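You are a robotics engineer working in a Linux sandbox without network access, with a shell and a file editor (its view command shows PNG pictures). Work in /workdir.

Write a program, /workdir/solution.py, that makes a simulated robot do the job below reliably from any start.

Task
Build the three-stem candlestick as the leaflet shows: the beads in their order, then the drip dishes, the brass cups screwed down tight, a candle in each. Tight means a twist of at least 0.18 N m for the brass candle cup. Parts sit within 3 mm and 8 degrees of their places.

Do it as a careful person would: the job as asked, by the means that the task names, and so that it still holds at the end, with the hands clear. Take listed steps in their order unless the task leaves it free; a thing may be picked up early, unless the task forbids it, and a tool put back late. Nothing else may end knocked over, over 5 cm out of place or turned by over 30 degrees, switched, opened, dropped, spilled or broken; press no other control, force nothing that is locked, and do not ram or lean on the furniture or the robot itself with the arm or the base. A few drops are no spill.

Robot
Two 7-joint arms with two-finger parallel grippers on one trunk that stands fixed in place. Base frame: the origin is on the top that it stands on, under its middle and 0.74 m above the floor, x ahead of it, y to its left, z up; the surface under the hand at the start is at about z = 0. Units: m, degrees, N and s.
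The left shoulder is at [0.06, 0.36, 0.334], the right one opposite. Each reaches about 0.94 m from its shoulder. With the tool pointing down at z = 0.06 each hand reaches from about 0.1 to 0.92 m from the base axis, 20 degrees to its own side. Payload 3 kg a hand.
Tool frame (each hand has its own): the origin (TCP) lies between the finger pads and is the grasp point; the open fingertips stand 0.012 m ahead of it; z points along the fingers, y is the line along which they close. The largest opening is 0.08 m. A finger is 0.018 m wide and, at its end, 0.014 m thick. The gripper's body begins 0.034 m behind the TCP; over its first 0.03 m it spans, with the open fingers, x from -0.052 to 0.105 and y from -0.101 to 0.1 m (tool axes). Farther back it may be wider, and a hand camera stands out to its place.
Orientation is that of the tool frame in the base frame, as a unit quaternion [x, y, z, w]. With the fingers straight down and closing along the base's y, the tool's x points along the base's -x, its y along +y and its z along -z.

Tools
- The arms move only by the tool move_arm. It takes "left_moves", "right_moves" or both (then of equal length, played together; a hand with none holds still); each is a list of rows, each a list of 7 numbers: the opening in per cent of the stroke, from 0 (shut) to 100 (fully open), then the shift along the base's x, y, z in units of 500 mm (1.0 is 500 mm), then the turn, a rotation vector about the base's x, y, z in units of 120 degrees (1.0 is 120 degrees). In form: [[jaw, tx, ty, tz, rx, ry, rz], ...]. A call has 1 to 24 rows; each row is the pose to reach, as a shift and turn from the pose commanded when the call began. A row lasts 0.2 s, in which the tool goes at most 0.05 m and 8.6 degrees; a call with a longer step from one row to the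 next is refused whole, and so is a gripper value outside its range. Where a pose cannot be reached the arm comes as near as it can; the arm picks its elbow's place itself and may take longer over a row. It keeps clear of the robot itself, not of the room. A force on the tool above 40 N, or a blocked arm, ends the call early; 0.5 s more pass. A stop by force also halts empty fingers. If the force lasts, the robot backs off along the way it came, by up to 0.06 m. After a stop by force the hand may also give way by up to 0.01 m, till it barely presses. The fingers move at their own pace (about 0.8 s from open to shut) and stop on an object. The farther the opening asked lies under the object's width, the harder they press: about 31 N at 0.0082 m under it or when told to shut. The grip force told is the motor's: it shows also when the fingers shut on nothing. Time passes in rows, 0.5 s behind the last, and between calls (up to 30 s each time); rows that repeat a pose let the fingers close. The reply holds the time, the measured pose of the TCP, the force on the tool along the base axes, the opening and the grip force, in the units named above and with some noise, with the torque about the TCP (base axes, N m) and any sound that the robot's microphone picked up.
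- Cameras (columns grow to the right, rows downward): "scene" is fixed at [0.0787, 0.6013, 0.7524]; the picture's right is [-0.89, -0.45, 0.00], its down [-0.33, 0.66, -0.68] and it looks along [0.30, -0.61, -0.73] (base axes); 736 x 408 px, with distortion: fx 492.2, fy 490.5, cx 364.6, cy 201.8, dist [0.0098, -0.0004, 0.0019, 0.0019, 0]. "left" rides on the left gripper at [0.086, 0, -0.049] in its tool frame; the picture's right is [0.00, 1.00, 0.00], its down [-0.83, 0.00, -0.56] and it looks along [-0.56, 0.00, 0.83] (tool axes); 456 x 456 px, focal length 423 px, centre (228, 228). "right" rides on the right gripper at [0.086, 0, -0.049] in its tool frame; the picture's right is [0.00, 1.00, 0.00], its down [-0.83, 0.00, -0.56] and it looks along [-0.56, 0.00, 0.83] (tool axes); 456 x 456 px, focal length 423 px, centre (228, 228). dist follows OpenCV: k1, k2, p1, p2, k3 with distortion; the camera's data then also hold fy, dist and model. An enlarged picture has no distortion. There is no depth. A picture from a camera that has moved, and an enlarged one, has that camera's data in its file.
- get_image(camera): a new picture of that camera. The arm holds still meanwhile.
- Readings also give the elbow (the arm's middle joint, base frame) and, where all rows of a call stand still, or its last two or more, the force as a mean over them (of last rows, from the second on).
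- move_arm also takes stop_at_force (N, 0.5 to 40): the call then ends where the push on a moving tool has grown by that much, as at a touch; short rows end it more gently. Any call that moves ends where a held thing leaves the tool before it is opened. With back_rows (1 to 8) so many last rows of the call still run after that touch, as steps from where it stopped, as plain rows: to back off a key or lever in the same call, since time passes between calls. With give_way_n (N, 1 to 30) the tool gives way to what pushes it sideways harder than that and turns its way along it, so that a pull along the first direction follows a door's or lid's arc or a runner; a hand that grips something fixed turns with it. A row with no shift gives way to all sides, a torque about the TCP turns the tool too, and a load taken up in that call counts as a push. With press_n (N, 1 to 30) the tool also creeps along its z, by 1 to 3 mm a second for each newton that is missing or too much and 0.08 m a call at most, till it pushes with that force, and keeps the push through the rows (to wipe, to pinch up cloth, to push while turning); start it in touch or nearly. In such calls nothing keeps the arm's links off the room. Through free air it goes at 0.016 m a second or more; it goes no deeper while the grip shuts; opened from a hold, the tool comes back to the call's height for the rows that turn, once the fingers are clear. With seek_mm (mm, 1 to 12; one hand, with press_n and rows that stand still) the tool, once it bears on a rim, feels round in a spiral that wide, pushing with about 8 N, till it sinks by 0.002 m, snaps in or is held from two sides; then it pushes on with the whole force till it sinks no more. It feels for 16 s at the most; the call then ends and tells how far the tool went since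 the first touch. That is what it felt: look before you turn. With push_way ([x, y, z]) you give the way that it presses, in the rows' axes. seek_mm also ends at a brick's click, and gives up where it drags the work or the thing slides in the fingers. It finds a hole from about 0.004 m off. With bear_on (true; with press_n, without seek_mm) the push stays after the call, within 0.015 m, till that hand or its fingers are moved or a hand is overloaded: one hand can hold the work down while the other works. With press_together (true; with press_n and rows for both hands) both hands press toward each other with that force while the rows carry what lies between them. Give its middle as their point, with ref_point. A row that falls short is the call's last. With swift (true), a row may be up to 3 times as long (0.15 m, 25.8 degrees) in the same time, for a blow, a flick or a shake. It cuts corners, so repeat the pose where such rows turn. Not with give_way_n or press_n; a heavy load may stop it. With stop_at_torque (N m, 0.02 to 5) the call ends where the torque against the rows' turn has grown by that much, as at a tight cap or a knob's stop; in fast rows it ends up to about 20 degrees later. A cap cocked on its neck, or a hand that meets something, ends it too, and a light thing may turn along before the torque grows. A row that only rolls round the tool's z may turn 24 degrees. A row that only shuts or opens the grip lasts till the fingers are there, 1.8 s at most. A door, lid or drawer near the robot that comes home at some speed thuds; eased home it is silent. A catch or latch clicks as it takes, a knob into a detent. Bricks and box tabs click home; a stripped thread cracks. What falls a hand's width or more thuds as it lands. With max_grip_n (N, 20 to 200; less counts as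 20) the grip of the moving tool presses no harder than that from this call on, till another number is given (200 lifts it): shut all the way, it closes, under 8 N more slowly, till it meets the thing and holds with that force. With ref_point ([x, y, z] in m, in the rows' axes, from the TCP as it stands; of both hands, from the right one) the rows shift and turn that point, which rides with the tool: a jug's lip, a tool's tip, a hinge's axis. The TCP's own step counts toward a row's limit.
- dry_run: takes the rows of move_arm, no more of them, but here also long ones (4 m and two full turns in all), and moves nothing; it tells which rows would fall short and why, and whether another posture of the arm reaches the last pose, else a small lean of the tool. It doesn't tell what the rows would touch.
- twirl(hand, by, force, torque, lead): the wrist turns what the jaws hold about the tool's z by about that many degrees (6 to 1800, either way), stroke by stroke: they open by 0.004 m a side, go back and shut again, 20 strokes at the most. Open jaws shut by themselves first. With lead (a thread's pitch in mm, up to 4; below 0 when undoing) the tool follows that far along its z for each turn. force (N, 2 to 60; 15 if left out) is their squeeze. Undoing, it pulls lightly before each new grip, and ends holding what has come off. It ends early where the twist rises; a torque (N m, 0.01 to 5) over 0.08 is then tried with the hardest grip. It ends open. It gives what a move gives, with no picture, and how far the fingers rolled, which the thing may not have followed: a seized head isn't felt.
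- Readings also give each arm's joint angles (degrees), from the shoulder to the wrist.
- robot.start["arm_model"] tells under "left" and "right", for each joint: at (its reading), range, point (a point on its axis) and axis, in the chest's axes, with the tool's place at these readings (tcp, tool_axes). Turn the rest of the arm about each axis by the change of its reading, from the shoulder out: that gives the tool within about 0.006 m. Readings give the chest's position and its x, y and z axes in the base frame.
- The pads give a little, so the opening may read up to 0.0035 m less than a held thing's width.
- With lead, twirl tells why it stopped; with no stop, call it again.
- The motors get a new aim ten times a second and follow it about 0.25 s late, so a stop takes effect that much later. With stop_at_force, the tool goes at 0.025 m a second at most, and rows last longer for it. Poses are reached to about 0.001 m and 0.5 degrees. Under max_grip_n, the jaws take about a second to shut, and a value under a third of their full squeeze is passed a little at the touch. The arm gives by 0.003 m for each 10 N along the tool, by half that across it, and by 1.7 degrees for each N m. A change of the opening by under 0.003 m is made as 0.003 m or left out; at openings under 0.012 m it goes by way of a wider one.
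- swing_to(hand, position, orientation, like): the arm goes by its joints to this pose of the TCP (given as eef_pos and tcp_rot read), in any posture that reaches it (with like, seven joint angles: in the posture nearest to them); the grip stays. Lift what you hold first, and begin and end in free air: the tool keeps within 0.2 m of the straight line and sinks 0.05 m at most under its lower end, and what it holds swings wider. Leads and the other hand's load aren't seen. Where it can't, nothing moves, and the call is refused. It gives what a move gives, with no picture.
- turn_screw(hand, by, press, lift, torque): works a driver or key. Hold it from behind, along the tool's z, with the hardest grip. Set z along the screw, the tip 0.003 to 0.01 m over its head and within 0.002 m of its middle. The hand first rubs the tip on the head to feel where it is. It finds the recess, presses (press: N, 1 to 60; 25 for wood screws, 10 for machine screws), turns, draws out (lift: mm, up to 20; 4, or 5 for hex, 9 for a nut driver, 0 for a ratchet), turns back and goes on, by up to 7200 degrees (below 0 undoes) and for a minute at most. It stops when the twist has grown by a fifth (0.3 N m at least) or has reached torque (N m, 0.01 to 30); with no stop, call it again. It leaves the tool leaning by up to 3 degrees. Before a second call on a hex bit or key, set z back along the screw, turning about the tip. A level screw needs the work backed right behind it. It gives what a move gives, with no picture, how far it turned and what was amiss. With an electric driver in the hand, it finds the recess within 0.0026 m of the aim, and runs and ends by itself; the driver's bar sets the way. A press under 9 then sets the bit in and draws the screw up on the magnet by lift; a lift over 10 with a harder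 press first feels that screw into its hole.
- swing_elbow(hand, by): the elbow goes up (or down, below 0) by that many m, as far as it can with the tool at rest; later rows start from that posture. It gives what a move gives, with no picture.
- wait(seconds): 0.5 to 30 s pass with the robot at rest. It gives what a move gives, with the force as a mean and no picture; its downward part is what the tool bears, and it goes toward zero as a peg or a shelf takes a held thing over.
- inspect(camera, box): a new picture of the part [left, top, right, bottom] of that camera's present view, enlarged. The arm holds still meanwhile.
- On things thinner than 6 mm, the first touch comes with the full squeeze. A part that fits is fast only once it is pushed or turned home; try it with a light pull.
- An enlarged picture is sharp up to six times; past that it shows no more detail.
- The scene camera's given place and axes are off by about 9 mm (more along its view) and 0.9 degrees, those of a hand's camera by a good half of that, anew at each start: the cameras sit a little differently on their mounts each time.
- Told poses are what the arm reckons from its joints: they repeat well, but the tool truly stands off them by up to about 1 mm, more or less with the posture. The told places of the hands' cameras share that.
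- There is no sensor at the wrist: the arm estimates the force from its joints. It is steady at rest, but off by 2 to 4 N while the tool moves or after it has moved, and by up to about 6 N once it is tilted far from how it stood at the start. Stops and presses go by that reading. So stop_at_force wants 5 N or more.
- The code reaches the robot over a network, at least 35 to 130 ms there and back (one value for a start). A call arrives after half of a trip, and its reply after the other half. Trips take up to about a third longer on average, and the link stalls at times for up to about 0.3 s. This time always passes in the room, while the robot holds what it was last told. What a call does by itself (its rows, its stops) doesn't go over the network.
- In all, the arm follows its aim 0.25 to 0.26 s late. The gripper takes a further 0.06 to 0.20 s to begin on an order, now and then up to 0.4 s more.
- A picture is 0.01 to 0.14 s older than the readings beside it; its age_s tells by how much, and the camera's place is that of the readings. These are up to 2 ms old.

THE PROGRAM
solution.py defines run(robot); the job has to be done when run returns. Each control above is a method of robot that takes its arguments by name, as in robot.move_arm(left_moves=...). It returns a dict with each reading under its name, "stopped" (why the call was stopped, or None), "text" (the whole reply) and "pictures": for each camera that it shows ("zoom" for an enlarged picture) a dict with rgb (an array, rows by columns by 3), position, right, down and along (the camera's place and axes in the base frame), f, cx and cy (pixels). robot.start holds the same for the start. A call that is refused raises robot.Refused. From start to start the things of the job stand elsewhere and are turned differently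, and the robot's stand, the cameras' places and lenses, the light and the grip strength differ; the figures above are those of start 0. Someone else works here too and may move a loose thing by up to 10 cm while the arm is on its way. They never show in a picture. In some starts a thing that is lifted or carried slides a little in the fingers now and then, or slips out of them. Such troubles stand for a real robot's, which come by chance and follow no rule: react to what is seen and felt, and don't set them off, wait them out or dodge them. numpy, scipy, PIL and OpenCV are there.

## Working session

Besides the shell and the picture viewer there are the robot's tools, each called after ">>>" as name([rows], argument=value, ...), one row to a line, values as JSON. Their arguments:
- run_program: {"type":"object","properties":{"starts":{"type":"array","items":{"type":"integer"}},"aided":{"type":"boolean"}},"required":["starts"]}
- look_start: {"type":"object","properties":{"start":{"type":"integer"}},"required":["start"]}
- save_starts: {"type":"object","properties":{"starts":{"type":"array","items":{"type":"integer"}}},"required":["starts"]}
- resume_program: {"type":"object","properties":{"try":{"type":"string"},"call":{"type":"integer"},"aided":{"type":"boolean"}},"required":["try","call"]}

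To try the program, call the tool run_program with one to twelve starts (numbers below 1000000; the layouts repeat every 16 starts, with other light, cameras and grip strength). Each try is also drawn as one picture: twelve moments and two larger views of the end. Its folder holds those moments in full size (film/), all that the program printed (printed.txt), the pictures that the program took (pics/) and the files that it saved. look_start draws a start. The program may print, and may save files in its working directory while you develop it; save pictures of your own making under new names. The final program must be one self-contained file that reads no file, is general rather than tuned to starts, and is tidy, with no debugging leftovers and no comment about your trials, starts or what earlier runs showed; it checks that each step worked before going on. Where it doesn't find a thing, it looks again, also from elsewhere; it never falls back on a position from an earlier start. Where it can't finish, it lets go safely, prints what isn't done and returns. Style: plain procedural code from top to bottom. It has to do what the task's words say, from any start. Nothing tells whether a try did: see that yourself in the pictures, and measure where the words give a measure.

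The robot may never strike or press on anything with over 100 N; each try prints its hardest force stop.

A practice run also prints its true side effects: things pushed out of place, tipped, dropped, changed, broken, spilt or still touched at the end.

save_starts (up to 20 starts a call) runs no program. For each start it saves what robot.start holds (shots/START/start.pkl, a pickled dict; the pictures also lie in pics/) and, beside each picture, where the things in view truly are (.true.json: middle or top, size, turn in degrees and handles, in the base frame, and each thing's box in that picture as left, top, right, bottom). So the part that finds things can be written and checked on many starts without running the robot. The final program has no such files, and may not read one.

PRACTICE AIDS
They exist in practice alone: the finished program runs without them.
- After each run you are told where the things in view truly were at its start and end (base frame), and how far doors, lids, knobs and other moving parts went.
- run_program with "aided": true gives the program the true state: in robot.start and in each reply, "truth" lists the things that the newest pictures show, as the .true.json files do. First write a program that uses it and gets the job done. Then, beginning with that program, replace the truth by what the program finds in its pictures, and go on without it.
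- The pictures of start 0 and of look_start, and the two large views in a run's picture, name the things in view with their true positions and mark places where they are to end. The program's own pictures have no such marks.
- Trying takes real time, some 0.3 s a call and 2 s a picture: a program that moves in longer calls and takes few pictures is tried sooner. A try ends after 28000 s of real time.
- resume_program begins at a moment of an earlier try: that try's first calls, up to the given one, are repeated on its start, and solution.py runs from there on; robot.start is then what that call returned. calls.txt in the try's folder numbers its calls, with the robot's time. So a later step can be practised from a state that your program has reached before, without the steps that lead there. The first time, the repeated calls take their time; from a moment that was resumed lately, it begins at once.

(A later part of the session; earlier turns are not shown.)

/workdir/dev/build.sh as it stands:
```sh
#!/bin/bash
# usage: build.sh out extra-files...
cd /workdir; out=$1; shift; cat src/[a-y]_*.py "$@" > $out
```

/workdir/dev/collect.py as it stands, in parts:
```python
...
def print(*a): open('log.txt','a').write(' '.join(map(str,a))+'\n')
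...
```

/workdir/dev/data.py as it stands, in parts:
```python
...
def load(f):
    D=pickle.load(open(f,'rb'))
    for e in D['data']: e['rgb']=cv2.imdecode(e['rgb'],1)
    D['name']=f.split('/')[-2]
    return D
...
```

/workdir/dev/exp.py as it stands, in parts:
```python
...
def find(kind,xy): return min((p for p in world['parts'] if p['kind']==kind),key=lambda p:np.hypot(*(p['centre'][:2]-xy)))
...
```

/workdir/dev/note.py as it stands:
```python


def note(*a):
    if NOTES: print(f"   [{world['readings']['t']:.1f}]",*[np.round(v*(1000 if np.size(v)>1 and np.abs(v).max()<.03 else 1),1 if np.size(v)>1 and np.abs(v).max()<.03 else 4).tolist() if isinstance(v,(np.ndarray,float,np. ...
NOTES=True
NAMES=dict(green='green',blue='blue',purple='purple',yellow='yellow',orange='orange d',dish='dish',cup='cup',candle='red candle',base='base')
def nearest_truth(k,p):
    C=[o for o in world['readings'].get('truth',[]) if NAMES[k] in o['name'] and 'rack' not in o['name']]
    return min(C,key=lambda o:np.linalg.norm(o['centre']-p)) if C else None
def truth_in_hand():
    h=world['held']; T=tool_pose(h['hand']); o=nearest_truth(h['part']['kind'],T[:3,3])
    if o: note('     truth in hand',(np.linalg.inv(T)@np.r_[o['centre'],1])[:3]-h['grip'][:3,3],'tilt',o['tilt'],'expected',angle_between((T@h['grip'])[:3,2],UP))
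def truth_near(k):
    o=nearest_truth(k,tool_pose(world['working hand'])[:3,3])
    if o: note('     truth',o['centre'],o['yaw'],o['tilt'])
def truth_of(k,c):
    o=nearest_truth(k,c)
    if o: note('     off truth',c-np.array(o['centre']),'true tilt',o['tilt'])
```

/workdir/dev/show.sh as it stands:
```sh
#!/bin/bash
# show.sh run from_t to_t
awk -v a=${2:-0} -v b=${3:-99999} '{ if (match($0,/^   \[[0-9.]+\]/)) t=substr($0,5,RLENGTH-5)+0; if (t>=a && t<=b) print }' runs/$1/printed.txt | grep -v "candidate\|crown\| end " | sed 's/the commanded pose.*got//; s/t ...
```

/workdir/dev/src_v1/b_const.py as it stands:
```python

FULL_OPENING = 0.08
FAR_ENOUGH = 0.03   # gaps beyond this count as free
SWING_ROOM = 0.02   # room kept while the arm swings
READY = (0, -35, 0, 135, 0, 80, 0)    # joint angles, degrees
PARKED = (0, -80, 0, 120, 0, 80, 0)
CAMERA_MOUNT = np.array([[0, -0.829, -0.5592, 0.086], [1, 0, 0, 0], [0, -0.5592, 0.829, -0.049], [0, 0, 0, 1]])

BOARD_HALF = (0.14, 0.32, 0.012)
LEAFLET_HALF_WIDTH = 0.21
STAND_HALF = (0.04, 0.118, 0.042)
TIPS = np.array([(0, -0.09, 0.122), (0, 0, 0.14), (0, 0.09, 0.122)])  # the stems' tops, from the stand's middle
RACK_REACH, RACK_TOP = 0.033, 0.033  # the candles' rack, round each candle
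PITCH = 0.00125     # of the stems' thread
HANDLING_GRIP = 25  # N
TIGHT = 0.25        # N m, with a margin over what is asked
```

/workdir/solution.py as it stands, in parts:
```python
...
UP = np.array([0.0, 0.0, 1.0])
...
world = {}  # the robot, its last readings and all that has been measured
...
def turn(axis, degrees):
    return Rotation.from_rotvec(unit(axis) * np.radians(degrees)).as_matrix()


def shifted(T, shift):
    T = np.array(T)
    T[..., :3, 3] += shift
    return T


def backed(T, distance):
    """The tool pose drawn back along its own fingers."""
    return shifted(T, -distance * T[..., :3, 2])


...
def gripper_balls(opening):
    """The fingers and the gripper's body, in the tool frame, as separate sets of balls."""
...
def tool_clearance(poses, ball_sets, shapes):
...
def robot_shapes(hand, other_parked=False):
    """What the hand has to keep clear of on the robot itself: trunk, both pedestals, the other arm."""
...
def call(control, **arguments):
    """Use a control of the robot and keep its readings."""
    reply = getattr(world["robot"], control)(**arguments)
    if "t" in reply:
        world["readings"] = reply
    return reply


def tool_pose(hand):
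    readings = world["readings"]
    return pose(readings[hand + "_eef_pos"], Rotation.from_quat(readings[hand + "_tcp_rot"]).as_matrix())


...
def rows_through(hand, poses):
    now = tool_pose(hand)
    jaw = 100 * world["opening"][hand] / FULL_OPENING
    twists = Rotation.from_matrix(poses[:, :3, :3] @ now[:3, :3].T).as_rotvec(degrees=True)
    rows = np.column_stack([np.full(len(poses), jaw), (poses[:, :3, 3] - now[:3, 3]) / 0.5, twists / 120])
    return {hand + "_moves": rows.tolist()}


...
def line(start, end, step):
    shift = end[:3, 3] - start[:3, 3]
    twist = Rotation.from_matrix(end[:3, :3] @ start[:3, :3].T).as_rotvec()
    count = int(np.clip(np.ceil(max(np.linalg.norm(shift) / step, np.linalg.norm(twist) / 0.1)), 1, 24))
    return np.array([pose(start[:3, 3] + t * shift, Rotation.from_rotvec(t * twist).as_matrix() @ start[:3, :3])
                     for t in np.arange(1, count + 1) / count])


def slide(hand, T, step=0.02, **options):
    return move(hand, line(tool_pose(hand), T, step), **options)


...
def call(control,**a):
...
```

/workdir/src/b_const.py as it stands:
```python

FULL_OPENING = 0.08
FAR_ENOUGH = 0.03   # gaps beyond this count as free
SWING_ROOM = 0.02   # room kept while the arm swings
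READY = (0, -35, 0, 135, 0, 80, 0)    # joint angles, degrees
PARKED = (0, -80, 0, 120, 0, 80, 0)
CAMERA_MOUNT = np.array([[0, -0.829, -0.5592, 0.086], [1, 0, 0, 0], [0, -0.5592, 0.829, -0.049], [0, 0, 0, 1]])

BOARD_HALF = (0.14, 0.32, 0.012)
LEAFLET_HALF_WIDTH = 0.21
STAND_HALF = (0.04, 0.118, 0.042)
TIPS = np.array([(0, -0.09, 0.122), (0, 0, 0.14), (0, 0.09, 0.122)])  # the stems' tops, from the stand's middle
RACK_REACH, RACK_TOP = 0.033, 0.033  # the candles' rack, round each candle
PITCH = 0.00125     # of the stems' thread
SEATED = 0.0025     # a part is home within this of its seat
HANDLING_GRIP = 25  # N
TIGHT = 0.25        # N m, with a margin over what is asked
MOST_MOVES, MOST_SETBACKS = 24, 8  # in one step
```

```bash
cd /workdir && dev/show.sh 033_start3 650 860 | head -60; awk '$1>=528' runs/033_start3/moves.txt | cut -c1-220; dev/show.sh 033_start5 705 915; awk '$1>=535 && $1<=560' runs/033_start5/moves.txt | cut -c1-240
```

```text
   [656.2] seated dish [0.1, -0.9, 0.2] 0.3099 0.8892
   [656.2]      off truth [0.6, 0.3, 0.2] true tilt 0
   [656.2] == advance dish 1 call 503
   [656.2] plan dish [0.1976, -0.2446, 0.014] [-0.373, -0.0066, 0.9278] left 20.0 3.2866 None
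   [677.5] last look dish [-1.7, 0.2, -0.0] 2.8091 0.9025
   [677.5]      off truth [-1.0, 0.6, 0.9] true tilt 22
   [685.1] grip 0.0 [-0.3, -0.3, -15.2]
dish for stem 2: the fingers did not close on the dish part as they should
   [686.5] == recover dish 1 call 517
dish for stem 2: the stand is not to be seen
   [689.1] == recover dish 1 call 519
dish for stem 2: the stand is not to be seen
   [704.5] == recover dish 1 call 521
dish for stem 2: the stand is not to be seen
   [719.5] == recover dish 1 call 523
dish for stem 2: the stand is not to be seen
   [734.2] == recover dish 1 call 525
   [798.1] == advance dish 1 call 556
dish for stem 2: the left arm found no way
   [798.1] == recover dish 1 call 556
dish for stem 2: the stand is not to be seen
   [821.8] == recover dish 1 call 557
dish for stem 2: the stand is not to be seen
   [831.0] == recover dish 1 call 558
dish for stem 2: the stand is not to be seen
not done: dish on stem 2
not done: cup on stem 1
not done: cup on stem 3
not done: cup on stem 2
not done: candle on stem 1
not done: candle on stem 3
not done: candle on stem 2
528 754.2 move_arm left [0.2986, 0.0688, 0.265] [-64.0, 53.1, 117.5, 151.0, -48.9, 69.7, 68.3] 0.0658 [2.6, -0.6, -0.8] None
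529 758.1 move_arm left [0.3303, -0.03, 0.4594] [-36.1, 37.0, 108.9, 103.6, -19.6, 100.0, 58.4] 0.0658 [0.4, -1.1, -1.8] None
534 762.0 move_arm left [0.4216, -0.0149, 0.4407] [-16.4, 42.1, 84.6, 81.3, -16.2, 116.2, 50.5] 0.0658 [0.3, 0.1, -2.7] None
537 766.3 move_arm left [0.4336, -0.2322, 0.4418] [6.7, 43.0, 67.5, 71.6, -6.5, 79.2, 104.4] 0.0658 [-0.2, -0.9, -2.1] None
540 770.4 move_arm left [0.1913, -0.1847, 0.4415] [8.4, 41.9, 84.5, 85.0, -9.0, 100.5, 74.1] 0.0658 [2.2, -0.8, -2.6] None
543 773.9 move_arm left [0.1716, -0.0518, 0.433] [-1.3, 33.9, 95.6, 98.2, -18.3, 122.1, 59.9] 0.0658 [0.4, 0.7, -1.5] None
544 776.5 move_arm left [0.1719, 0.1324, 0.4419] [-39.8, 63.5, 129.9, 129.5, -16.7, 122.4, 53.6] 0.0658 [0.4, 0.1, -1.5] None
547 781.7 move_arm left [0.4334, 0.2321, 0.4408] [-54.7, 58.1, 114.1, 104.9, -36.3, 132.4, 28.7] 0.0658 [0.3, -0.1, -1.2] None
550 786.7 move_arm left [0.3442, 0.4993, 0.4411] [-106.0, 67.4, 124.5, 118.5, -32.7, 135.4, 35.8] 0.0658 [1.7, -0.7, -2.4] None
553 793.1 move_arm left [0.4121, 0.4634, 0.448] [-122.8, 61.8, 134.3, 131.2, -39.5, 98.9, 84.9] 0.0658 [0.1, -0.5, -1.4] None
554 797.0 move_arm left [0.5719, 0.4178, 0.4413] [-84.3, 49.6, 98.0, 94.6, -15.5, 101.3, 78.5] 0.0658 [1.3, -0.9, -2.7] None
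   [710.0] seated dish [-0.5, -0.0, -0.7] 0.1538 0.9858
   [710.0]      off truth [-0.4, -0.3, -0.7] true tilt 0
   [710.0] == advance cup 0 call 530
   [710.0] plan cup [0.1766, 0.0661, 0.017] [0.0, 0.0, 1.0] left 0.0 2.5603 0
   [717.5] last look cup [-0.4, 0.4, -0.0] 0.2444 0.6937
   [717.5]      off truth [0.2, 0.5, -0.0] true tilt 0
   [723.0] grip 0.0276 [-0.5, -0.4, -0.1]
   [723.0]      truth in hand [-0.1, 0.3, 0.1] tilt 0 expected 0.2292
   [730.1]      truth in hand [-0.5, -0.6, -0.4] tilt 0 expected 0.1146
   [733.9] sink 0.005 stopped in row 8 (left hand): FORCE;  [-2.2, 0.8, 2.9]
   [751.0] NEWPOS 550 green barrel bead [0.375, 0.038, 0.059] -129.0 0
   [751.0] NEWPOS 550 purple spindle bead [0.377, -0.052, 0.058] 52.0 0
   [751.0] NEWPOS 550 green barrel bead [0.378, -0.142, 0.059] -5.0 0
   [751.0] seek None [0.3776, -0.1415, 0.146]
   [754.6]      truth in hand [-1.0, -0.3, -0.3] tilt 1 expected 0.2564
   [758.4] sink 0.0047 stopped in row 8 (left hand): FORCE;  [-0.4, -0.2, -1.1]
   [764.6] seek stopped in row 2 (left hand): it sank and bears again, or is held from two sides; the commanded pose is now the measured one [0.3774, -0.1408, 0.1461]
   [764.6] put on cup [0.6, 0.3, 3.4] 0.008
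   [764.6]      truth [0.378, -0.141, 0.136] -130.0 0
   [832.9] twirl [0.3767, -0.1413, 0.1417] fingers rolled: 980.0
strokes: 6
   [832.9]      truth [0.377, -0.141, 0.132] 169.0 0
   [871.5] twirl [0.3761, -0.1412, 0.1406] fingers rolled: 325.0
strokes: 4
stopped: the twist at the wrist rose to the torque asked for
   [871.5]      truth [0.376, -0.141, 0.131] -154.0 0
   [880.7] seated cup [-9.8, -0.2, -0.4] 0.2026 0.6426
   [880.7]      off truth [0.3, 0.5, -0.4] true tilt 0
   [886.0] seated cup [-9.5, -0.8, -0.8] 1.5964 0.5752
   [886.0]      off truth [0.6, 0.0, -0.8] true tilt 0
   [895.1] seated cup [-9.7, -1.1, -0.2] 1.0085 0.6182
   [895.1]      off truth [0.4, -0.3, -0.2] true tilt 0
   [900.0] seated cup [-9.9, -0.6, -0.5] 0.5911 0.7001
   [900.0]      off truth [0.2, 0.2, -0.5] true tilt 0
cup for stem 1: the cup part does not sit on its stem as it should
   [900.0] == recover cup 0 call 583
   [911.1] seated cup [-0.1, -0.6, -0.5] 3.2948 0.53
   [911.1]      off truth [-0.2, -1.3, -0.5] true tilt 0
   [911.1] == advance cup 2 call 596
   [911.1] plan cup [0.2326, 0.2225, 0.0254] [0.132, -0.9912, 0.0] left -42.0 0.8449 None
538 718.8 move_arm left [0.1765, 0.0672, 0.0624] [55.0, 4.4, 10.9, 169.7, -8.2, 6.2, -35.9] 0.039 [-1.9, 0.5, -0.3] None
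539 721.8 move_arm left [0.1757, 0.0662, 0.0274] [66.4, 14.2, -2.5, 167.3, -17.2, -1.9, -28.8] 0.039 [-0.8, -0.1, 1.5] None
540 723.0 move_arm left [0.1757, 0.0662, 0.0276] [66.3, 14.2, -2.4, 167.3, -17.2, -1.8, -28.8] 0.0276 [-0.8, 0.1, 2.3] None
541 724.7 move_arm left [0.1759, 0.0663, 0.0673] [53.3, 3.1, 13.3, 170.1, -6.8, 6.7, -36.7] 0.0276 [-1.3, -0.5, -0.1] None
542 726.4 swing_to left [0.2787, -0.0579, 0.1846] [51.0, 0.7, 11.5, 142.6, -0.9, 36.3, -11.8] 0.0276 [-1.7, -0.2, 1.4] None
543 728.1 swing_to left [0.3861, -0.1397, 0.1889] [50.6, 18.5, 6.5, 116.4, -3.1, 45.2, 18.9] 0.0276 [-0.6, -0.3, -0.7] None
544 728.9 move_arm left [0.386, -0.1403, 0.1899] [50.6, 18.5, 6.5, 116.3, -3.0, 45.4, 18.8] 0.0276 [-0.5, -1.0, 0.1] None
548 731.7 move_arm left [0.3848, -0.1401, 0.1613] [50.8, 21.2, 6.5, 117.1, -3.6, 41.9, 19.3] 0.0276 [-2.4, 1.1, -0.9] None
549 733.9 move_arm left [0.3848, -0.1399, 0.1465] [50.8, 22.7, 6.4, 117.3, -4.0, 40.1, 19.6] 0.0276 [-2.2, 0.8, 2.9] stopped in row 8 (left hand): the force on the tool changed by as much as was asked; the commanded pose now lies on the row
550 751.0 move_arm left [0.3776, -0.1415, 0.146] [50.3, 22.6, 7.5, 117.5, -4.5, 40.5, 18.5] 0.0276 [-0.9, -3.7, 3.5] None
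551 751.8 move_arm left [0.3775, -0.1413, 0.1459] [52.6, 22.5, 5.2, 117.5, -3.2, 40.6, 33.0] 0.0278 [1.3, -4.6, 3.4] None
552 753.5 move_arm left [0.3845, -0.138, 0.1872] [49.9, 18.4, 7.3, 116.8, -3.7, 45.1, 20.1] 0.0278 [-0.6, 0.7, 0.3] None
556 756.2 move_arm left [0.3777, -0.1403, 0.1614] [50.5, 20.7, 7.4, 117.8, -4.3, 41.8, 21.2] 0.0278 [-1.3, 0.6, 2.2] None
557 758.4 move_arm left [0.3774, -0.1407, 0.1462] [50.5, 22.4, 7.3, 118.0, -4.7, 40.0, 21.4] 0.0278 [-0.4, -0.2, -1.1] stopped in row 8 (left hand): the force on the tool changed by as much as was asked; the commanded pose now lies on the r
558 764.6 move_arm left [0.3774, -0.1408, 0.1461] [50.2, 22.4, 7.5, 118.0, -4.5, 39.9, 21.4] 0.0278 [-1.7, 3.2, 2.2] stopped in row 2 (left hand): it sank and bears again, or is held from two sides; the commanded pose is now the measured on
559 767.2 move_arm left [0.3784, -0.1414, 0.1455] [22.9, 27.4, 35.8, 117.0, -23.7, 42.5, -126.2] 0.0278 [4.8, -3.0, 1.8] None
560 832.9 twirl left [0.3767, -0.1413, 0.1417] [4.8, 39.0, 56.4, 115.2, -43.5, 50.2, -194.3] 0.0437 [-0.4, 0.3, 3.3] None
```

```bash
cd /workdir && awk '$1>=498 && $1<=530' runs/033_start3/moves.txt | cut -c1-260; grep -h "put on cup\|seek" runs/033_start*/printed.txt | cut -c1-150; sed -n 500,530p runs/033_start3/calls.txt | tr '\n' ';'; ls runs/033_start3/pics | tail -80 | head -50
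```

```text
500 655.1 swing_to right [0.4085, 0.0192, 0.2412] [35.8, 1.2, 11.7, 131.6, -0.2, 47.2, -92.4] 0.066 [0.0, 2.1, -3.5] None
504 660.6 swing_to right [0.4267, -0.3601, 0.4482] [0.9, -35.0, -0.6, 135.0, -0.4, 80.0, -92.1] 0.066 [1.8, 3.1, 0.2] None
505 663.9 move_arm right [0.1703, -0.3591, 0.7897] [0.5, -80.0, 0.2, 120.0, -0.4, 80.0, -91.5] 0.066 [-5.0, 2.6, -0.5] None
506 667.1 move_arm left [0.4266, 0.3604, 0.4478] [1.2, -35.0, -1.0, 135.0, -0.5, 80.1, -98.5] 0.0533 [-1.1, -0.1, -0.6] None
507 668.1 move_arm left [0.4264, 0.3606, 0.4476] [1.2, -35.0, -1.1, 135.0, -0.5, 80.1, -98.5] 0.0663 [-0.5, 0.1, -0.6] None
508 671.4 swing_to left [0.345, 0.13, 0.4479] [39.2, -35.0, -0.2, 134.9, -0.2, 80.2, -1.6] 0.0663 [0.4, 0.1, -1.5] None
509 675.6 move_arm left [0.1956, -0.2448, 0.0604] [59.1, 37.6, 18.7, 110.5, -23.8, 35.1, 94.7] 0.0663 [0.5, -0.3, -1.2] None
510 676.4 move_arm left [0.1953, -0.2449, 0.0601] [59.0, 37.6, 18.8, 110.5, -23.8, 35.0, 94.5] 0.0663 [0.4, -0.7, -1.3] None
514 678.5 move_arm left [0.1953, -0.2449, 0.0601] [59.0, 37.6, 18.8, 110.5, -23.8, 35.0, 94.5] 0.0663 [0.4, -0.7, -1.3] None
515 682.1 move_arm left [0.1949, -0.2448, 0.0357] [28.3, 59.4, 54.1, 105.3, -65.0, 52.5, 116.3] 0.0663 [0.1, -0.7, -1.0] None
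516 685.1 move_arm left [0.1949, -0.2448, 0.0355] [28.3, 59.4, 54.0, 105.3, -65.0, 52.5, 116.3] 0.0 [0.1, -0.8, -1.0] None
517 686.5 move_arm left [0.1949, -0.2448, 0.0355] [28.3, 59.4, 54.0, 105.3, -65.0, 52.5, 116.3] 0.0658 [0.1, -0.8, -1.1] None
519 689.1 move_arm left [0.195, -0.2449, 0.0393] [28.1, 59.0, 54.3, 105.5, -64.6, 52.7, 116.1] 0.0658 [0.2, -1.2, -0.8] None
521 704.5 move_arm left [0.195, -0.2447, 0.0435] [27.9, 58.6, 54.7, 105.7, -64.3, 52.9, 116.0] 0.0658 [-0.4, -0.8, -1.8] None
523 719.5 move_arm left [0.1948, -0.2446, 0.0467] [27.7, 58.2, 54.9, 105.9, -64.0, 53.0, 115.9] 0.0658 [-0.4, -0.9, -1.3] None
525 734.2 move_arm left [0.1946, -0.2447, 0.0512] [27.5, 57.7, 55.3, 106.1, -63.6, 53.2, 115.8] 0.0658 [0.1, -0.7, -1.8] None
527 749.3 move_arm left [0.1946, -0.2446, 0.0547] [27.3, 57.4, 55.6, 106.3, -63.2, 53.4, 115.6] 0.0658 [-0.3, -1.0, -1.3] None
528 754.2 move_arm left [0.2986, 0.0688, 0.265] [-64.0, 53.1, 117.5, 151.0, -48.9, 69.7, 68.3] 0.0658 [2.6, -0.6, -0.8] None
529 758.1 move_arm left [0.3303, -0.03, 0.4594] [-36.1, 37.0, 108.9, 103.6, -19.6, 100.0, 58.4] 0.0658 [0.4, -1.1, -1.8] None
   [921.5] seek stopped in row 2 (left hand): it sank and bears again, or is held from two sides; the commanded pose is now the measured one [0.3836, 
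   [921.5] put on cup [0.3, -0.2, 3.2] 0.008
   [1137.5] seek stopped in row 2 (left hand): it sank and bears again, or is held from two sides; the commanded pose is now the measured one [0.3837,
   [1137.5] put on cup [-0.1, -0.1, -0.1] 0.008
   [847.6] seek stopped in row 2 (right hand): it sank and bears again, or is held from two sides; the commanded pose is now the measured one [0.3846,
   [847.6] put on cup [0.3, 0.2, 2.7] 0.008
   [1108.7] seek stopped in row 2 (left hand): it sank and bears again, or is held from two sides; the commanded pose is now the measured one [0.3782,
   [1108.7] put on cup [4.4, -0.5, 2.6] 0.008
   [1358.9] seek stopped in row 2 (left hand): it sank and bears again, or is held from two sides; the commanded pose is now the measured one [0.3828,
   [1358.9] put on cup [-0.2, -0.0, 2.7] 0.008
   [751.0] seek None [0.3776, -0.1415, 0.146]
   [764.6] seek stopped in row 2 (left hand): it sank and bears again, or is held from two sides; the commanded pose is now the measured one [0.3774, 
   [764.6] put on cup [0.6, 0.3, 3.4] 0.008
   [991.9] seek stopped in row 2 (right hand): it sank and bears again, or is held from two sides; the commanded pose is now the measured one [0.3762,
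   [991.9] put on cup [1.2, -4.6, 3.3] 0.008
500 655.1 s swing_to;501 656.2 s wait;502 656.3 s get_image;503 656.4 s inspect;504 660.6 s swing_to;505 663.9 s move_arm;506 667.1 s move_arm;507 668.1 s move_arm;508 671.4 s swing_to;509 675.6 s move_arm;510 676.4 s move_arm;511 677.5 s wait;512 677.5 s get_image;513 677.7 s inspect;514 678.5 s move_arm;515 682.1 s move_arm;516 685.1 s move_arm;517 686.5 s move_arm;518 688.1 s wait;519 689.1 s move_arm;520 703.5 s wait;521 704.5 s move_arm;522 718.5 s wait;523 719.5 s move_arm;524 733.2 s wait;525 734.2 s move_arm;526 748.3 s wait;527 749.3 s move_arm;528 754.2 s move_arm;529 758.1 s move_arm;530 759.1 s wait;459_right.json
459_right.png
460_zoom.json
460_zoom.png
463_right.json
463_right.png
464_zoom.json
464_zoom.png
469_right.json
469_right.png
470_zoom.json
470_zoom.png
479_right.json
479_right.png
480_zoom.json
480_zoom.png
486_right.json
486_right.png
487_zoom.json
487_zoom.png
490_right.json
490_right.png
491_zoom.json
491_zoom.png
498_right.json
498_right.png
499_zoom.json
499_zoom.png
508_right.json
508_right.png
509_zoom.json
509_zoom.png
515_right.json
515_right.png
516_zoom.json
516_zoom.png
519_right.json
519_right.png
520_zoom.json
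520_zoom.png
527_right.json
527_right.png
528_zoom.json
528_zoom.png
537_right.json
537_right.png
538_zoom.json
538_zoom.png
544_right.json
544_right.png
```

View /workdir/runs/033_start3/film.png

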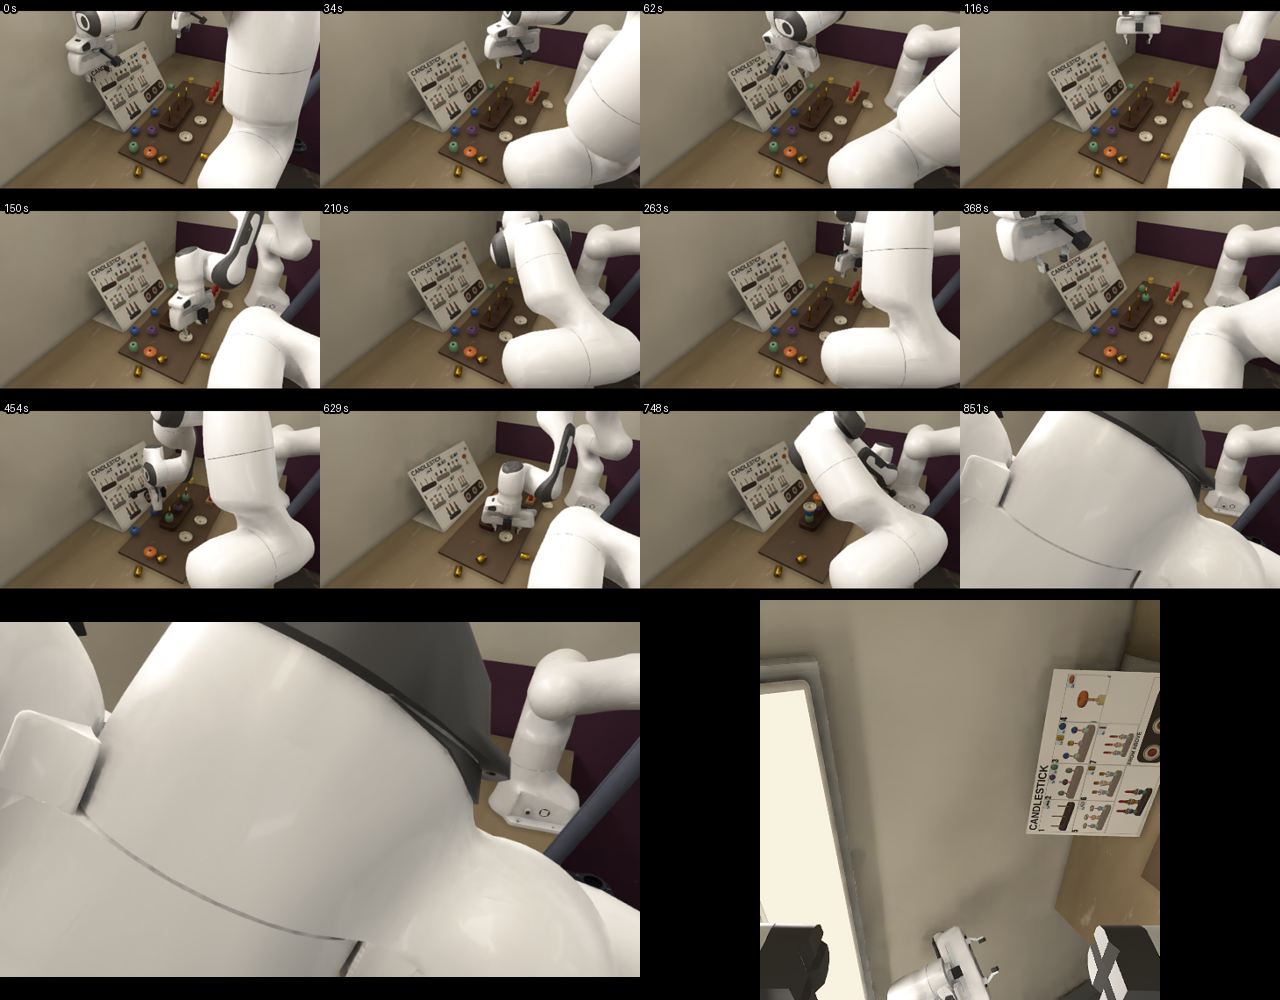

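```bash
cd /workdir && cat > dev/probe_head.py <<'E'


def restore(robot,run,call_no):
    import pickle
    f=open(f'/workdir/runs/{run}/worlds.pkl','rb'); last=None
    try:
        while True:
            n,tag,w=pickle.load(f)
            if n<=call_no: last=(n,tag,w)
    except EOFError: pass
    world.update(last[2]); world.update(robot=robot,readings=robot.start)
    print('restored',last[0],last[1])
    return last[1]
def tail():
    t=world['readings']['text']; return t[t.find('chest axes'):].split('\n',1)[-1] if 'chest axes' in t else t
E
cat > dev/p1.py <<'E'
def run(robot):
    restore(robot,'033_start3',514); h='left'; world['opening'][h]=.066
    call('wait',seconds=.5)
    T=backed(tool_pose(h),-.04); print(np.round(T,3))
    r=robot.dry_run(**rows_through(h,line(tool_pose(h),T,.003))); print('DRY',r)
    s=slide(h,T,.003,stop_at_force=8); print(s,world['readings']['text'])
    B=backed(tool_pose(h),.04)
    r=robot.dry_run(**rows_through(h,line(tool_pose(h),B,.004))); print('DRY',r)
    s=slide(h,B,.004,stop_at_force=10); print(s,world['readings']['text'])
    s=slide(h,B,.004); print(s,world['readings']['text'])
    r=call('swing_elbow',hand=h,by=.2); print(r['text'])
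E
dev/build.sh solution.py dev/note.py dev/probe_head.py dev/p1.py; ls runs/033_start3
```

```text
calls.txt
film
film.png
moves.txt
pics
printed.txt
solution.py
worlds.pkl
```

>>> resume_program(try="033_start3", call=514, aided=true)

```text
start 3: the program ran to its end; ended at 688 s after 7 calls; force stops 0; side effects: none; picture: runs/034_start3/film.png
truly, at the start (base frame, m): green barrel bead middle [0.442, 0.235, 0.029], turned -147.0 degrees; blue round bead middle [0.484, 0.002, 0.028], turned -46.0 degrees; drip dish middle [0.288, 0.078, 0.02], turned -23.0 degrees; purple spindle bead middle [0.427, 0.12, 0.028], turned 109.0 degrees; yellow drum bead middle [0.445, -0.365, 0.027], turned 75.0 degrees; orange disc bead middle [0.375, 0.22, 0.023], turned -90.0 degrees; drip dish middle [0.27, -0.05, 0.02], turned -90.0 degrees; green barrel bead middle [0.526, -0.258, 0.018], turned -92.0 degrees; blue round bead middle [0.493, 0.156, 0.028], turned 3.0 degrees; drip dish middle [0.197, -0.245, 0.013], turned -167.0 degrees; red candle middle [0.28, -0.225, 0.053], turned -90.0 degrees; red candle middle [0.28, -0.275, 0.053], turned -90.0 degrees; red candle middle [0.28, -0.325, 0.053], turned -90.0 degrees; brass candle cup middle [0.186, 0.129, 0.014], turned -161.0 degrees; brass candle cup middle [0.371, 0.31, 0.014], turned -156.0 degrees; brass candle cup middle [0.319, 0.229, 0.026], turned 26.0 degrees
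truly, at the end (base frame, m): green barrel bead middle [0.385, -0.141, 0.059], turned 53.0 degrees; blue round bead middle [0.385, -0.14, 0.092], turned -55.0 degrees; drip dish middle [0.384, 0.039, 0.116], turned -104.0 degrees; purple spindle bead middle [0.385, -0.05, 0.058], turned 179.0 degrees; yellow drum bead middle [0.385, -0.051, 0.089], turned 114.0 degrees; orange disc bead middle [0.386, -0.05, 0.115], turned 120.0 degrees; drip dish middle [0.385, -0.141, 0.116], turned -90.0 degrees; green barrel bead middle [0.385, 0.04, 0.059], turned -58.0 degrees; blue round bead middle [0.385, 0.041, 0.092], turned -18.0 degrees; drip dish middle [0.197, -0.245, 0.013], turned -167.0 degrees; red candle middle [0.28, -0.225, 0.053], turned -90.0 degrees; red candle middle [0.28, -0.275, 0.053], turned -90.0 degrees; red candle middle [0.28, -0.325, 0.053], turned -90.0 degrees; brass candle cup middle [0.371, 0.31, 0.014], turned -156.0 degrees; brass candle cup middle [0.322, 0.228, 0.026], turned -24.0 degrees; candlestick board middle [0.355, -0.05, 0.014], turned -90.0 degrees
, 0.228, 0.026], 'size': [0.028, 0.028, 0.034], 'yaw': -24.0, 'tilt': 90, 'foot_top_z': [0.009, 0.043]}], 'pictures': {}}
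None t: 686.2
left_eef_pos: [0.1954, -0.2451, 0.0595]
left_tcp_rot: [-0.007, 1.0, -0.002, 0.019]
left_wrist_force: [0.8, -1.4, -0.7]
left_wrist_torque: [0.31, 0.38, -0.15]
left_grip_width: 0.0663
left_grip_force: 0.0
left_joint angles: [59.4, 37.6, 18.4, 110.4, -23.4, 34.9, 94.3]
left_elbow: [0.1671, 0.1271, 0.5359]
right_eef_pos: [0.1707, -0.3589, 0.7897]
right_tcp_rot: [0.623, -0.602, 0.358, -0.347]
right_wrist_force: [-5.0, 2.0, -1.8]
right_wrist_torque: [-0.15, -0.22, -0.23]
right_grip_width: 0.066
right_grip_force: 0.0
right_joint angles: [0.5, -79.9, 0.2, 120.0, -0.4, 80.1, -91.5]
right_elbow: [-0.2369, -0.3621, 0.4712]
left joints allow a turn about the tool's z of: [10.0, 0.0]
chest position: [-0.0, 0.0002, 0.334]
chest axes: [[1.0, 0.0, 0.0], [0.0, 1.0, 0.0], [0.0, 0.0, 1.0]]
None t: 687.0
left_eef_pos: [0.1953, -0.2452, 0.0594]
left_tcp_rot: [-0.007, 1.0, -0.002, 0.019]
left_wrist_force: [0.9, -1.4, -0.8]
left_wrist_torque: [0.32, 0.38, -0.15]
left_grip_width: 0.0663
left_grip_force: 0.1
left_joint angles: [59.4, 37.7, 18.4, 110.4, -23.4, 34.9, 94.3]
left_elbow: [0.1671, 0.1271, 0.5359]
right_eef_pos: [0.1707, -0.3589, 0.7897]
right_tcp_rot: [0.623, -0.602, 0.358, -0.347]
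right_wrist_force: [-5.1, 2.0, -1.5]
right_wrist_torque: [-0.15, -0.2, -0.23]
right_grip_width: 0.066
right_grip_force: 0.0
right_joint angles: [0.5, -79.9, 0.2, 120.0, -0.4, 80.1, -91.5]
right_elbow: [-0.2369, -0.3621, 0.4712]
left joints allow a turn about the tool's z of: [10.0, 0.0]
chest position: [-0.0, 0.0002, 0.334]
chest axes: [[1.0, 0.0, 0.0], [0.0, 1.0, 0.0], [0.0, 0.0, 1.0]]
t: 688.1
left_eef_pos: [0.1952, -0.2448, 0.0589]
left_tcp_rot: [-0.01, 1.0, -0.002, 0.016]
left_wrist_force: [0.7, -1.9, -0.7]
left_wrist_torque: [0.23, 0.26, -0.15]
left_grip_width: 0.0663
left_grip_force: 0.1
left_joint angles: [68.6, 36.2, 9.0, 111.0, -13.0, 33.2, 87.9]
left_elbow: [0.14, 0.12, 0.541]
left hand out of reach, approached as far as the arm can: row 1
right_eef_pos: [0.1707, -0.359, 0.7897]
right_tcp_rot: [0.623, -0.602, 0.358, -0.347]
right_wrist_force: [-5.1, 1.9, -1.6]
right_wrist_torque: [-0.14, -0.21, -0.22]
right_grip_width: 0.066
right_grip_force: 0.1
right_joint angles: [0.5, -79.9, 0.2, 120.0, -0.4, 80.1, -91.5]
right_elbow: [-0.2369, -0.3621, 0.4712]
chest position: [-0.0, 0.0002, 0.334]
chest axes: [[1.0, 0.0, 0.0], [0.0, 1.0, 0.0], [0.0, 0.0, 1.0]]
```

```bash
cd /workdir && grep -v "^right\|^chest" runs/034_start3/printed.txt | cut -c1-700 | head -60
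```

```text
restored 503 ('advance', 'dish', 1)
[[-0.999 -0.014  0.038  0.197]
 [-0.014  1.    -0.004 -0.245]
 [-0.038 -0.004 -0.999  0.02 ]
 [ 0.     0.     0.     1.   ]]
DRY {'stopped': None, 'text': 'every row is in reach', 'every row is in reach': '', 'truth': [{'name': 'green barrel bead', 'centre': [0.385, -0.141, 0.059], 'size': [0.036, 0.036, 0.034], 'yaw': 53.0, 'tilt': 0, 'foot_top_z': [0.042, 0.076]}, {'name': 'blue round bead', 'centre': [0.385, -0.14, 0.092], 'size': [0.042, 0.042, 0.032], 'yaw': -55.0, 'tilt': 0, 'foot_top_z': [0.076, 0.108]}, {'name': 'drip dish', 'centre': [0.384, 0.039, 0.116], 'size': [0.054, 0.054, 0.016], 'yaw': -104.0, 'tilt': 0, 'foot_top_z': [0.108, 0.124]}, {'name': 'purple spindle bead', 'centre': [0.385, -0.05, 0.058], 'size': [0.044, 0.044, 0.032], 'yaw': 179.0, 'tilt': 0, 'foot_top_z': [0.042, 0.074]}, {'name': 'yel
None t: 683.2
left_eef_pos: [0.1969, -0.2452, 0.0193]
left_tcp_rot: [-0.007, 1.0, -0.002, 0.018]
left_wrist_force: [1.2, -0.7, -0.5]
left_wrist_torque: [0.09, 0.26, -0.21]
left_grip_width: 0.0663
left_grip_force: 0.1
left_joint angles: [60.7, 42.8, 16.5, 108.5, -25.5, 31.7, 95.7]
left_elbow: [0.173, 0.111, 0.5119]
left joints allow a turn about the tool's z of: [10.0, 0.0]
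DRY {'stopped': None, 'text': 'every row is in reach', 'every row is in reach': '', 'truth': [{'name': 'green barrel bead', 'centre': [0.385, -0.141, 0.059], 'size': [0.036, 0.036, 0.034], 'yaw': 53.0, 'tilt': 0, 'foot_top_z': [0.042, 0.076]}, {'name': 'blue round bead', 'centre': [0.385, -0.14, 0.092], 'size': [0.042, 0.042, 0.032], 'yaw': -55.0, 'tilt': 0, 'foot_top_z': [0.076, 0.108]}, {'name': 'drip dish', 'centre': [0.384, 0.039, 0.116], 'size': [0.054, 0.054, 0.016], 'yaw': -104.0, 'tilt': 0, 'foot_top_z': [0.108, 0.124]}, {'name': 'purple spindle bead', 'centre': [0.385, -0.05, 0.058], 'size': [0.044, 0.044, 0.032], 'yaw': 179.0, 'tilt': 0, 'foot_top_z': [0.042, 0.074]}, {'name': 'yel
None t: 686.2
left_eef_pos: [0.1954, -0.2451, 0.0595]
left_tcp_rot: [-0.007, 1.0, -0.002, 0.019]
left_wrist_force: [0.8, -1.4, -0.7]
left_wrist_torque: [0.31, 0.38, -0.15]
left_grip_width: 0.0663
left_grip_force: 0.0
left_joint angles: [59.4, 37.6, 18.4, 110.4, -23.4, 34.9, 94.3]
left_elbow: [0.1671, 0.1271, 0.5359]
left joints allow a turn about the tool's z of: [10.0, 0.0]
None t: 687.0
left_eef_pos: [0.1953, -0.2452, 0.0594]
left_tcp_rot: [-0.007, 1.0, -0.002, 0.019]
left_wrist_force: [0.9, -1.4, -0.8]
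left_wrist_torque: [0.32, 0.38, -0.15]
left_grip_width: 0.0663
left_grip_force: 0.1
left_joint angles: [59.4, 37.7, 18.4, 110.4, -23.4, 34.9, 94.3]
left_elbow: [0.1671, 0.1271, 0.5359]
left joints allow a turn about the tool's z of: [10.0, 0.0]
t: 688.1
left_eef_pos: [0.1952, -0.2448, 0.0589]
left_tcp_rot: [-0.01, 1.0, -0.002, 0.016]
left_wrist_force: [0.7, -1.9, -0.7]
left_wrist_torque: [0.23, 0.26, -0.15]
left_grip_width: 0.0663
left_grip_force: 0.1
left_joint angles: [68.6, 36.2, 9.0, 111.0, -13.0, 33.2, 87.9]
left_elbow: [0.14, 0.12, 0.541]
left hand out of reach, approached as far as the arm can: row 1
```

```bash
cd /workdir && cat > dev/p1.py <<'E'
def run(robot):
    restore(robot,'033_start3',514); h='left'; world['opening'][h]=.066
    call('wait',seconds=.5)
    T0=tool_pose(h)
    RS=robot_shapes(h)
    for dz in (0,-.02,-.04):
      for yaw in (0,-20,20,40,90):
        A=shifted(T0,(.04,0,dz)); A[:3,:3]=turn(UP,yaw)@A[:3,:3]
        P=np.array([A]+[shifted(A,(-.004*i,0,0)) for i in range(1,24)])
        r=robot.dry_run(**rows_through(h,P)); 
        g=[[round(float(tool_clearance(P[i:i+1],[b],RS)[0]),3) for b in gripper_balls(.066)] for i in (8,12,16,20)]
        print(dz,yaw,r['text'],g)
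E
sed -i 's/^FAR_ENOUGH = 0.03 /FAR_ENOUGH = 0.03 /' src/b_const.py; dev/build.sh solution.py dev/note.py dev/probe_head.py dev/p1.py; sed -i 's/^FAR_ENOUGH = 0.03 /FAR_ENOUGH = 0.1 /' solution.py
```

```text
(no output)
```

>>> resume_program(try="033_start3", call=514)

```text
start 3: the program ran to its end; ended at 681 s after 16 calls; force stops 0; side effects: none; picture: runs/035_start3/film.png
truly, at the start (base frame, m): green barrel bead middle [0.442, 0.235, 0.029], turned -147.0 degrees; blue round bead middle [0.484, 0.002, 0.028], turned -46.0 degrees; drip dish middle [0.288, 0.078, 0.02], turned -23.0 degrees; purple spindle bead middle [0.427, 0.12, 0.028], turned 109.0 degrees; yellow drum bead middle [0.445, -0.365, 0.027], turned 75.0 degrees; orange disc bead middle [0.375, 0.22, 0.023], turned -90.0 degrees; drip dish middle [0.27, -0.05, 0.02], turned -90.0 degrees; green barrel bead middle [0.526, -0.258, 0.018], turned -92.0 degrees; blue round bead middle [0.493, 0.156, 0.028], turned 3.0 degrees; drip dish middle [0.197, -0.245, 0.013], turned -167.0 degrees; red candle middle [0.28, -0.225, 0.053], turned -90.0 degrees; red candle middle [0.28, -0.275, 0.053], turned -90.0 degrees; red candle middle [0.28, -0.325, 0.053], turned -90.0 degrees; brass candle cup middle [0.186, 0.129, 0.014], turned -161.0 degrees; brass candle cup middle [0.371, 0.31, 0.014], turned -156.0 degrees; brass candle cup middle [0.319, 0.229, 0.026], turned 26.0 degrees
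truly, at the end (base frame, m): green barrel bead middle [0.385, -0.141, 0.059], turned 53.0 degrees; blue round bead middle [0.385, -0.14, 0.092], turned -55.0 degrees; drip dish middle [0.384, 0.039, 0.116], turned -104.0 degrees; purple spindle bead middle [0.385, -0.05, 0.058], turned 179.0 degrees; yellow drum bead middle [0.385, -0.051, 0.089], turned 114.0 degrees; orange disc bead middle [0.386, -0.05, 0.115], turned 120.0 degrees; drip dish middle [0.385, -0.141, 0.116], turned -90.0 degrees; green barrel bead middle [0.385, 0.04, 0.059], turned -58.0 degrees; blue round bead middle [0.385, 0.041, 0.092], turned -18.0 degrees; drip dish middle [0.197, -0.245, 0.013], turned -167.0 degrees; red candle middle [0.28, -0.225, 0.053], turned -90.0 degrees; red candle middle [0.28, -0.275, 0.053], turned -90.0 degrees; red candle middle [0.28, -0.325, 0.053], turned -90.0 degrees; brass candle cup middle [0.371, 0.31, 0.014], turned -156.0 degrees; brass candle cup middle [0.322, 0.228, 0.026], turned -24.0 degrees; candlestick board middle [0.355, -0.05, 0.014], turned -90.0 degrees
[[0.1, 0.084, -0.011, 0.017], [0.088, 0.072, -0.023, 0.002], [0.074, 0.059, -0.035, -0.011], [0.061, 0.047, -0.046, -0.025]]
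-0.02 90 left hand would fall short: row 1, 2, 3, 4, 5, 6, 7, 8, 9, 10, 11, 12, 13, 14, 15, 16, 17, 18, 19, 20, 21, 22, 23, 24 (row 1: the arm would meet the robot's body; short by 0.045 m and 90.0 degrees; no clear posture reaches the last pose from here; it does with the tool turned by [-22.0, 21.0, 1.0] degrees about the base axes) [[0.057, 0.023, 0.051, 0.019], [0.048, 0.017, 0.035, 0.007], [0.04, 0.014, 0.019, -0.007], [0.034, 0.014, 0.003, -0.021]]
-0.04 0 left hand would fall short: row 12, 13, 14, 15, 16, 17, 18, 19, 20, 21, 22, 23, 24 (row 12: the arm would meet the robot's body; short by 0.005 m and 0.0 degrees; no clear posture reaches the last pose from here) [[0.069, 0.046, 0.024, 0.024], [0.054, 0.03, 0.02, 0.011], [0.04, 0.014, 0.02, -0.002], [0.026, -0.002, 0.018, -0.014]]
-0.04 -20 left hand would fall short: row 9, 10, 11, 12, 13, 14, 15, 16, 17, 18, 19, 20, 21, 22, 23, 24 (row 9: the arm would meet the robot's body; short by 0.007 m and 0.0 degrees; no clear posture reaches the last pose from here) [[0.053, 0.016, 0.062, 0.014], [0.04, 0.0, 0.057, -0.001], [0.026, -0.014, 0.052, -0.016], [0.014, -0.028, 0.048, -0.03]]
-0.04 20 left hand would fall short: row 1, 2, 3, 4, 5, 6, 7, 8, 9, 10, 11, 12, 13, 14, 15, 16, 17, 18, 19, 20, 21, 22, 23, 24 (row 1: the arm would meet the robot's body; short by 0.057 m and 20.0 degrees; no clear posture reaches the last pose from here) [[0.089, 0.075, -0.006, 0.023], [0.074, 0.06, -0.014, 0.01], [0.059, 0.045, -0.018, -0.003], [0.045, 0.03, -0.018, -0.015]]
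-0.04 40 left hand would fall short: row 1, 2, 3, 4, 5, 6, 7, 8, 9, 10, 11, 12, 13, 14, 15, 16, 17, 18, 19, 20, 21, 22, 23, 24 (row 1: the arm would meet the robot's body; short by 0.057 m and 40.0 degrees; no clear posture reaches the last pose from here) [[0.1, 0.084, -0.011, 0.024], [0.088, 0.072, -0.023, 0.01], [0.074, 0.059, -0.035, -0.003], [0.061, 0.047, -0.046, -0.015]]
-0.04 90 left hand would fall short: row 1, 2, 3, 4, 5, 6, 7, 8, 9, 10, 11, 12, 13, 14, 15, 16, 17, 18, 19, 20, 21, 22, 23, 24 (row 1: the arm would meet the robot's body; short by 0.057 m and 90.0 degrees; no clear posture reaches the last pose from here; it does with the tool turned by [-22.0, 21.0, 1.0] degrees about the base axes) [[0.057, 0.023, 0.051, 0.019], [0.048, 0.017, 0.035, 0.012], [0.04, 0.014, 0.019, 0.001], [0.034, 0.012, 0.003, -0.012]]
```

```bash
cd /workdir && cat runs/035_start3/printed.txt | cut -c1-700
```

```text
restored 503 ('advance', 'dish', 1)
0 0 left hand would fall short: row 12, 13, 14, 15, 16, 17, 18, 19, 20, 21, 22, 23, 24 (row 12: the arm would meet the robot's body; short by 0.004 m and 0.0 degrees; no clear posture reaches the last pose from here) [[0.069, 0.046, 0.024, 0.013], [0.054, 0.03, 0.02, -0.002], [0.04, 0.014, 0.02, -0.016], [0.026, -0.002, 0.02, -0.029]]
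0 -20 left hand would fall short: row 9, 10, 11, 12, 13, 14, 15, 16, 17, 18, 19, 20, 21, 22, 23, 24 (row 9: the arm would meet the robot's body; short by 0.007 m and 0.0 degrees; no clear posture reaches the last pose from here) [[0.053, 0.016, 0.062, 0.014], [0.04, 0.0, 0.057, -0.001], [0.026, -0.014, 0.052, -0.016], [0.014, -0.028, 0.048, -0.03]]
0 20 left hand would fall short: row 1, 2, 3, 4, 5, 6, 7, 8, 9, 10, 11, 12, 13, 14, 15, 16, 17, 18, 19, 20, 21, 22, 23, 24 (row 1: the arm would meet the robot's body; short by 0.04 m and 20.0 degrees; no clear posture reaches the last pose from here) [[0.089, 0.075, -0.006, 0.012], [0.074, 0.06, -0.014, -0.003], [0.059, 0.045, -0.018, -0.017], [0.045, 0.03, -0.018, -0.031]]
0 40 left hand would fall short: row 1, 2, 3, 4, 5, 6, 7, 8, 9, 10, 11, 12, 13, 14, 15, 16, 17, 18, 19, 20, 21, 22, 23, 24 (row 1: the arm would meet the robot's body; short by 0.04 m and 40.0 degrees; no clear posture reaches the last pose from here) [[0.1, 0.084, -0.011, 0.012], [0.088, 0.072, -0.023, -0.003], [0.074, 0.059, -0.035, -0.017], [0.061, 0.047, -0.046, -0.031]]
0 90 left hand would fall short: row 1, 2, 3, 4, 5, 6, 7, 8, 9, 10, 11, 12, 13, 14, 15, 16, 17, 18, 19, 20, 21, 22, 23, 24 (row 1: the arm would meet the robot's body; short by 0.04 m and 90.0 degrees; no clear posture reaches the last pose from here) [[0.057, 0.023, 0.051, 0.017], [0.048, 0.017, 0.035, 0.002], [0.04, 0.014, 0.019, -0.013], [0.034, 0.014, 0.003, -0.027]]
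-0.02 0 left hand would fall short: row 12, 13, 14, 15, 16, 17, 18, 19, 20, 21, 22, 23, 24 (row 12: the arm would meet the robot's body; short by 0.004 m and 0.0 degrees; no clear posture reaches the last pose from here) [[0.069, 0.046, 0.024, 0.017], [0.054, 0.03, 0.02, 0.003], [0.04, 0.014, 0.02, -0.01], [0.026, -0.002, 0.02, -0.023]]
-0.02 -20 left hand would fall short: row 9, 10, 11, 12, 13, 14, 15, 16, 17, 18, 19, 20, 21, 22, 23, 24 (row 9: the arm would meet the robot's body; short by 0.007 m and 0.0 degrees; no clear posture reaches the last pose from here) [[0.053, 0.016, 0.062, 0.014], [0.04, 0.0, 0.057, -0.001], [0.026, -0.014, 0.052, -0.016], [0.014, -0.028, 0.048, -0.03]]
-0.02 20 left hand would fall short: row 1, 2, 3, 4, 5, 6, 7, 8, 9, 10, 11, 12, 13, 14, 15, 16, 17, 18, 19, 20, 21, 22, 23, 24 (row 1: the arm would meet the robot's body; short by 0.045 m and 20.0 degrees; no clear posture reaches the last pose from here) [[0.089, 0.075, -0.006, 0.016], [0.074, 0.06, -0.014, 0.002], [0.059, 0.045, -0.018, -0.011], [0.045, 0.03, -0.018, -0.024]]
-0.02 40 left hand would fall short: row 1, 2, 3, 4, 5, 6, 7, 8, 9, 10, 11, 12, 13, 14, 15, 16, 17, 18, 19, 20, 21, 22, 23, 24 (row 1: the arm would meet the robot's body; short by 0.045 m and 40.0 degrees; no clear posture reaches the last pose from here) [[0.1, 0.084, -0.011, 0.017], [0.088, 0.072, -0.023, 0.002], [0.074, 0.059, -0.035, -0.011], [0.061, 0.047, -0.046, -0.025]]
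-0.02 90 left hand would fall short: row 1, 2, 3, 4, 5, 6, 7, 8, 9, 10, 11, 12, 13, 14, 15, 16, 17, 18, 19, 20, 21, 22, 23, 24 (row 1: the arm would meet the robot's body; short by 0.045 m and 90.0 degrees; no clear posture reaches the last pose from here; it does with the tool turned by [-22.0, 21.0, 1.0] degrees about the base axes) [[0.057, 0.023, 0.051, 0.019], [0.048, 0.017, 0.035, 0.007], [0.04, 0.014, 0.019, -0.007], [0.034, 0.014, 0.003, -0.021]]
-0.04 0 left hand would fall short: row 12, 13, 14, 15, 16, 17, 18, 19, 20, 21, 22, 23, 24 (row 12: the arm would meet the robot's body; short by 0.005 m and 0.0 degrees; no clear posture reaches the last pose from here) [[0.069, 0.046, 0.024, 0.024], [0.054, 0.03, 0.02, 0.011], [0.04, 0.014, 0.02, -0.002], [0.026, -0.002, 0.018, -0.014]]
-0.04 -20 left hand would fall short: row 9, 10, 11, 12, 13, 14, 15, 16, 17, 18, 19, 20, 21, 22, 23, 24 (row 9: the arm would meet the robot's body; short by 0.007 m and 0.0 degrees; no clear posture reaches the last pose from here) [[0.053, 0.016, 0.062, 0.014], [0.04, 0.0, 0.057, -0.001], [0.026, -0.014, 0.052, -0.016], [0.014, -0.028, 0.048, -0.03]]
-0.04 20 left hand would fall short: row 1, 2, 3, 4, 5, 6, 7, 8, 9, 10, 11, 12, 13, 14, 15, 16, 17, 18, 19, 20, 21, 22, 23, 24 (row 1: the arm would meet the robot's body; short by 0.057 m and 20.0 degrees; no clear posture reaches the last pose from here) [[0.089, 0.075, -0.006, 0.023], [0.074, 0.06, -0.014, 0.01], [0.059, 0.045, -0.018, -0.003], [0.045, 0.03, -0.018, -0.015]]
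-0.04 40 left hand would fall short: row 1, 2, 3, 4, 5, 6, 7, 8, 9, 10, 11, 12, 13, 14, 15, 16, 17, 18, 19, 20, 21, 22, 23, 24 (row 1: the arm would meet the robot's body; short by 0.057 m and 40.0 degrees; no clear posture reaches the last pose from here) [[0.1, 0.084, -0.011, 0.024], [0.088, 0.072, -0.023, 0.01], [0.074, 0.059, -0.035, -0.003], [0.061, 0.047, -0.046, -0.015]]
-0.04 90 left hand would fall short: row 1, 2, 3, 4, 5, 6, 7, 8, 9, 10, 11, 12, 13, 14, 15, 16, 17, 18, 19, 20, 21, 22, 23, 24 (row 1: the arm would meet the robot's body; short by 0.057 m and 90.0 degrees; no clear posture reaches the last pose from here; it does with the tool turned by [-22.0, 21.0, 1.0] degrees about the base axes) [[0.057, 0.023, 0.051, 0.019], [0.048, 0.017, 0.035, 0.012], [0.04, 0.014, 0.019, 0.001], [0.034, 0.012, 0.003, -0.012]]
```

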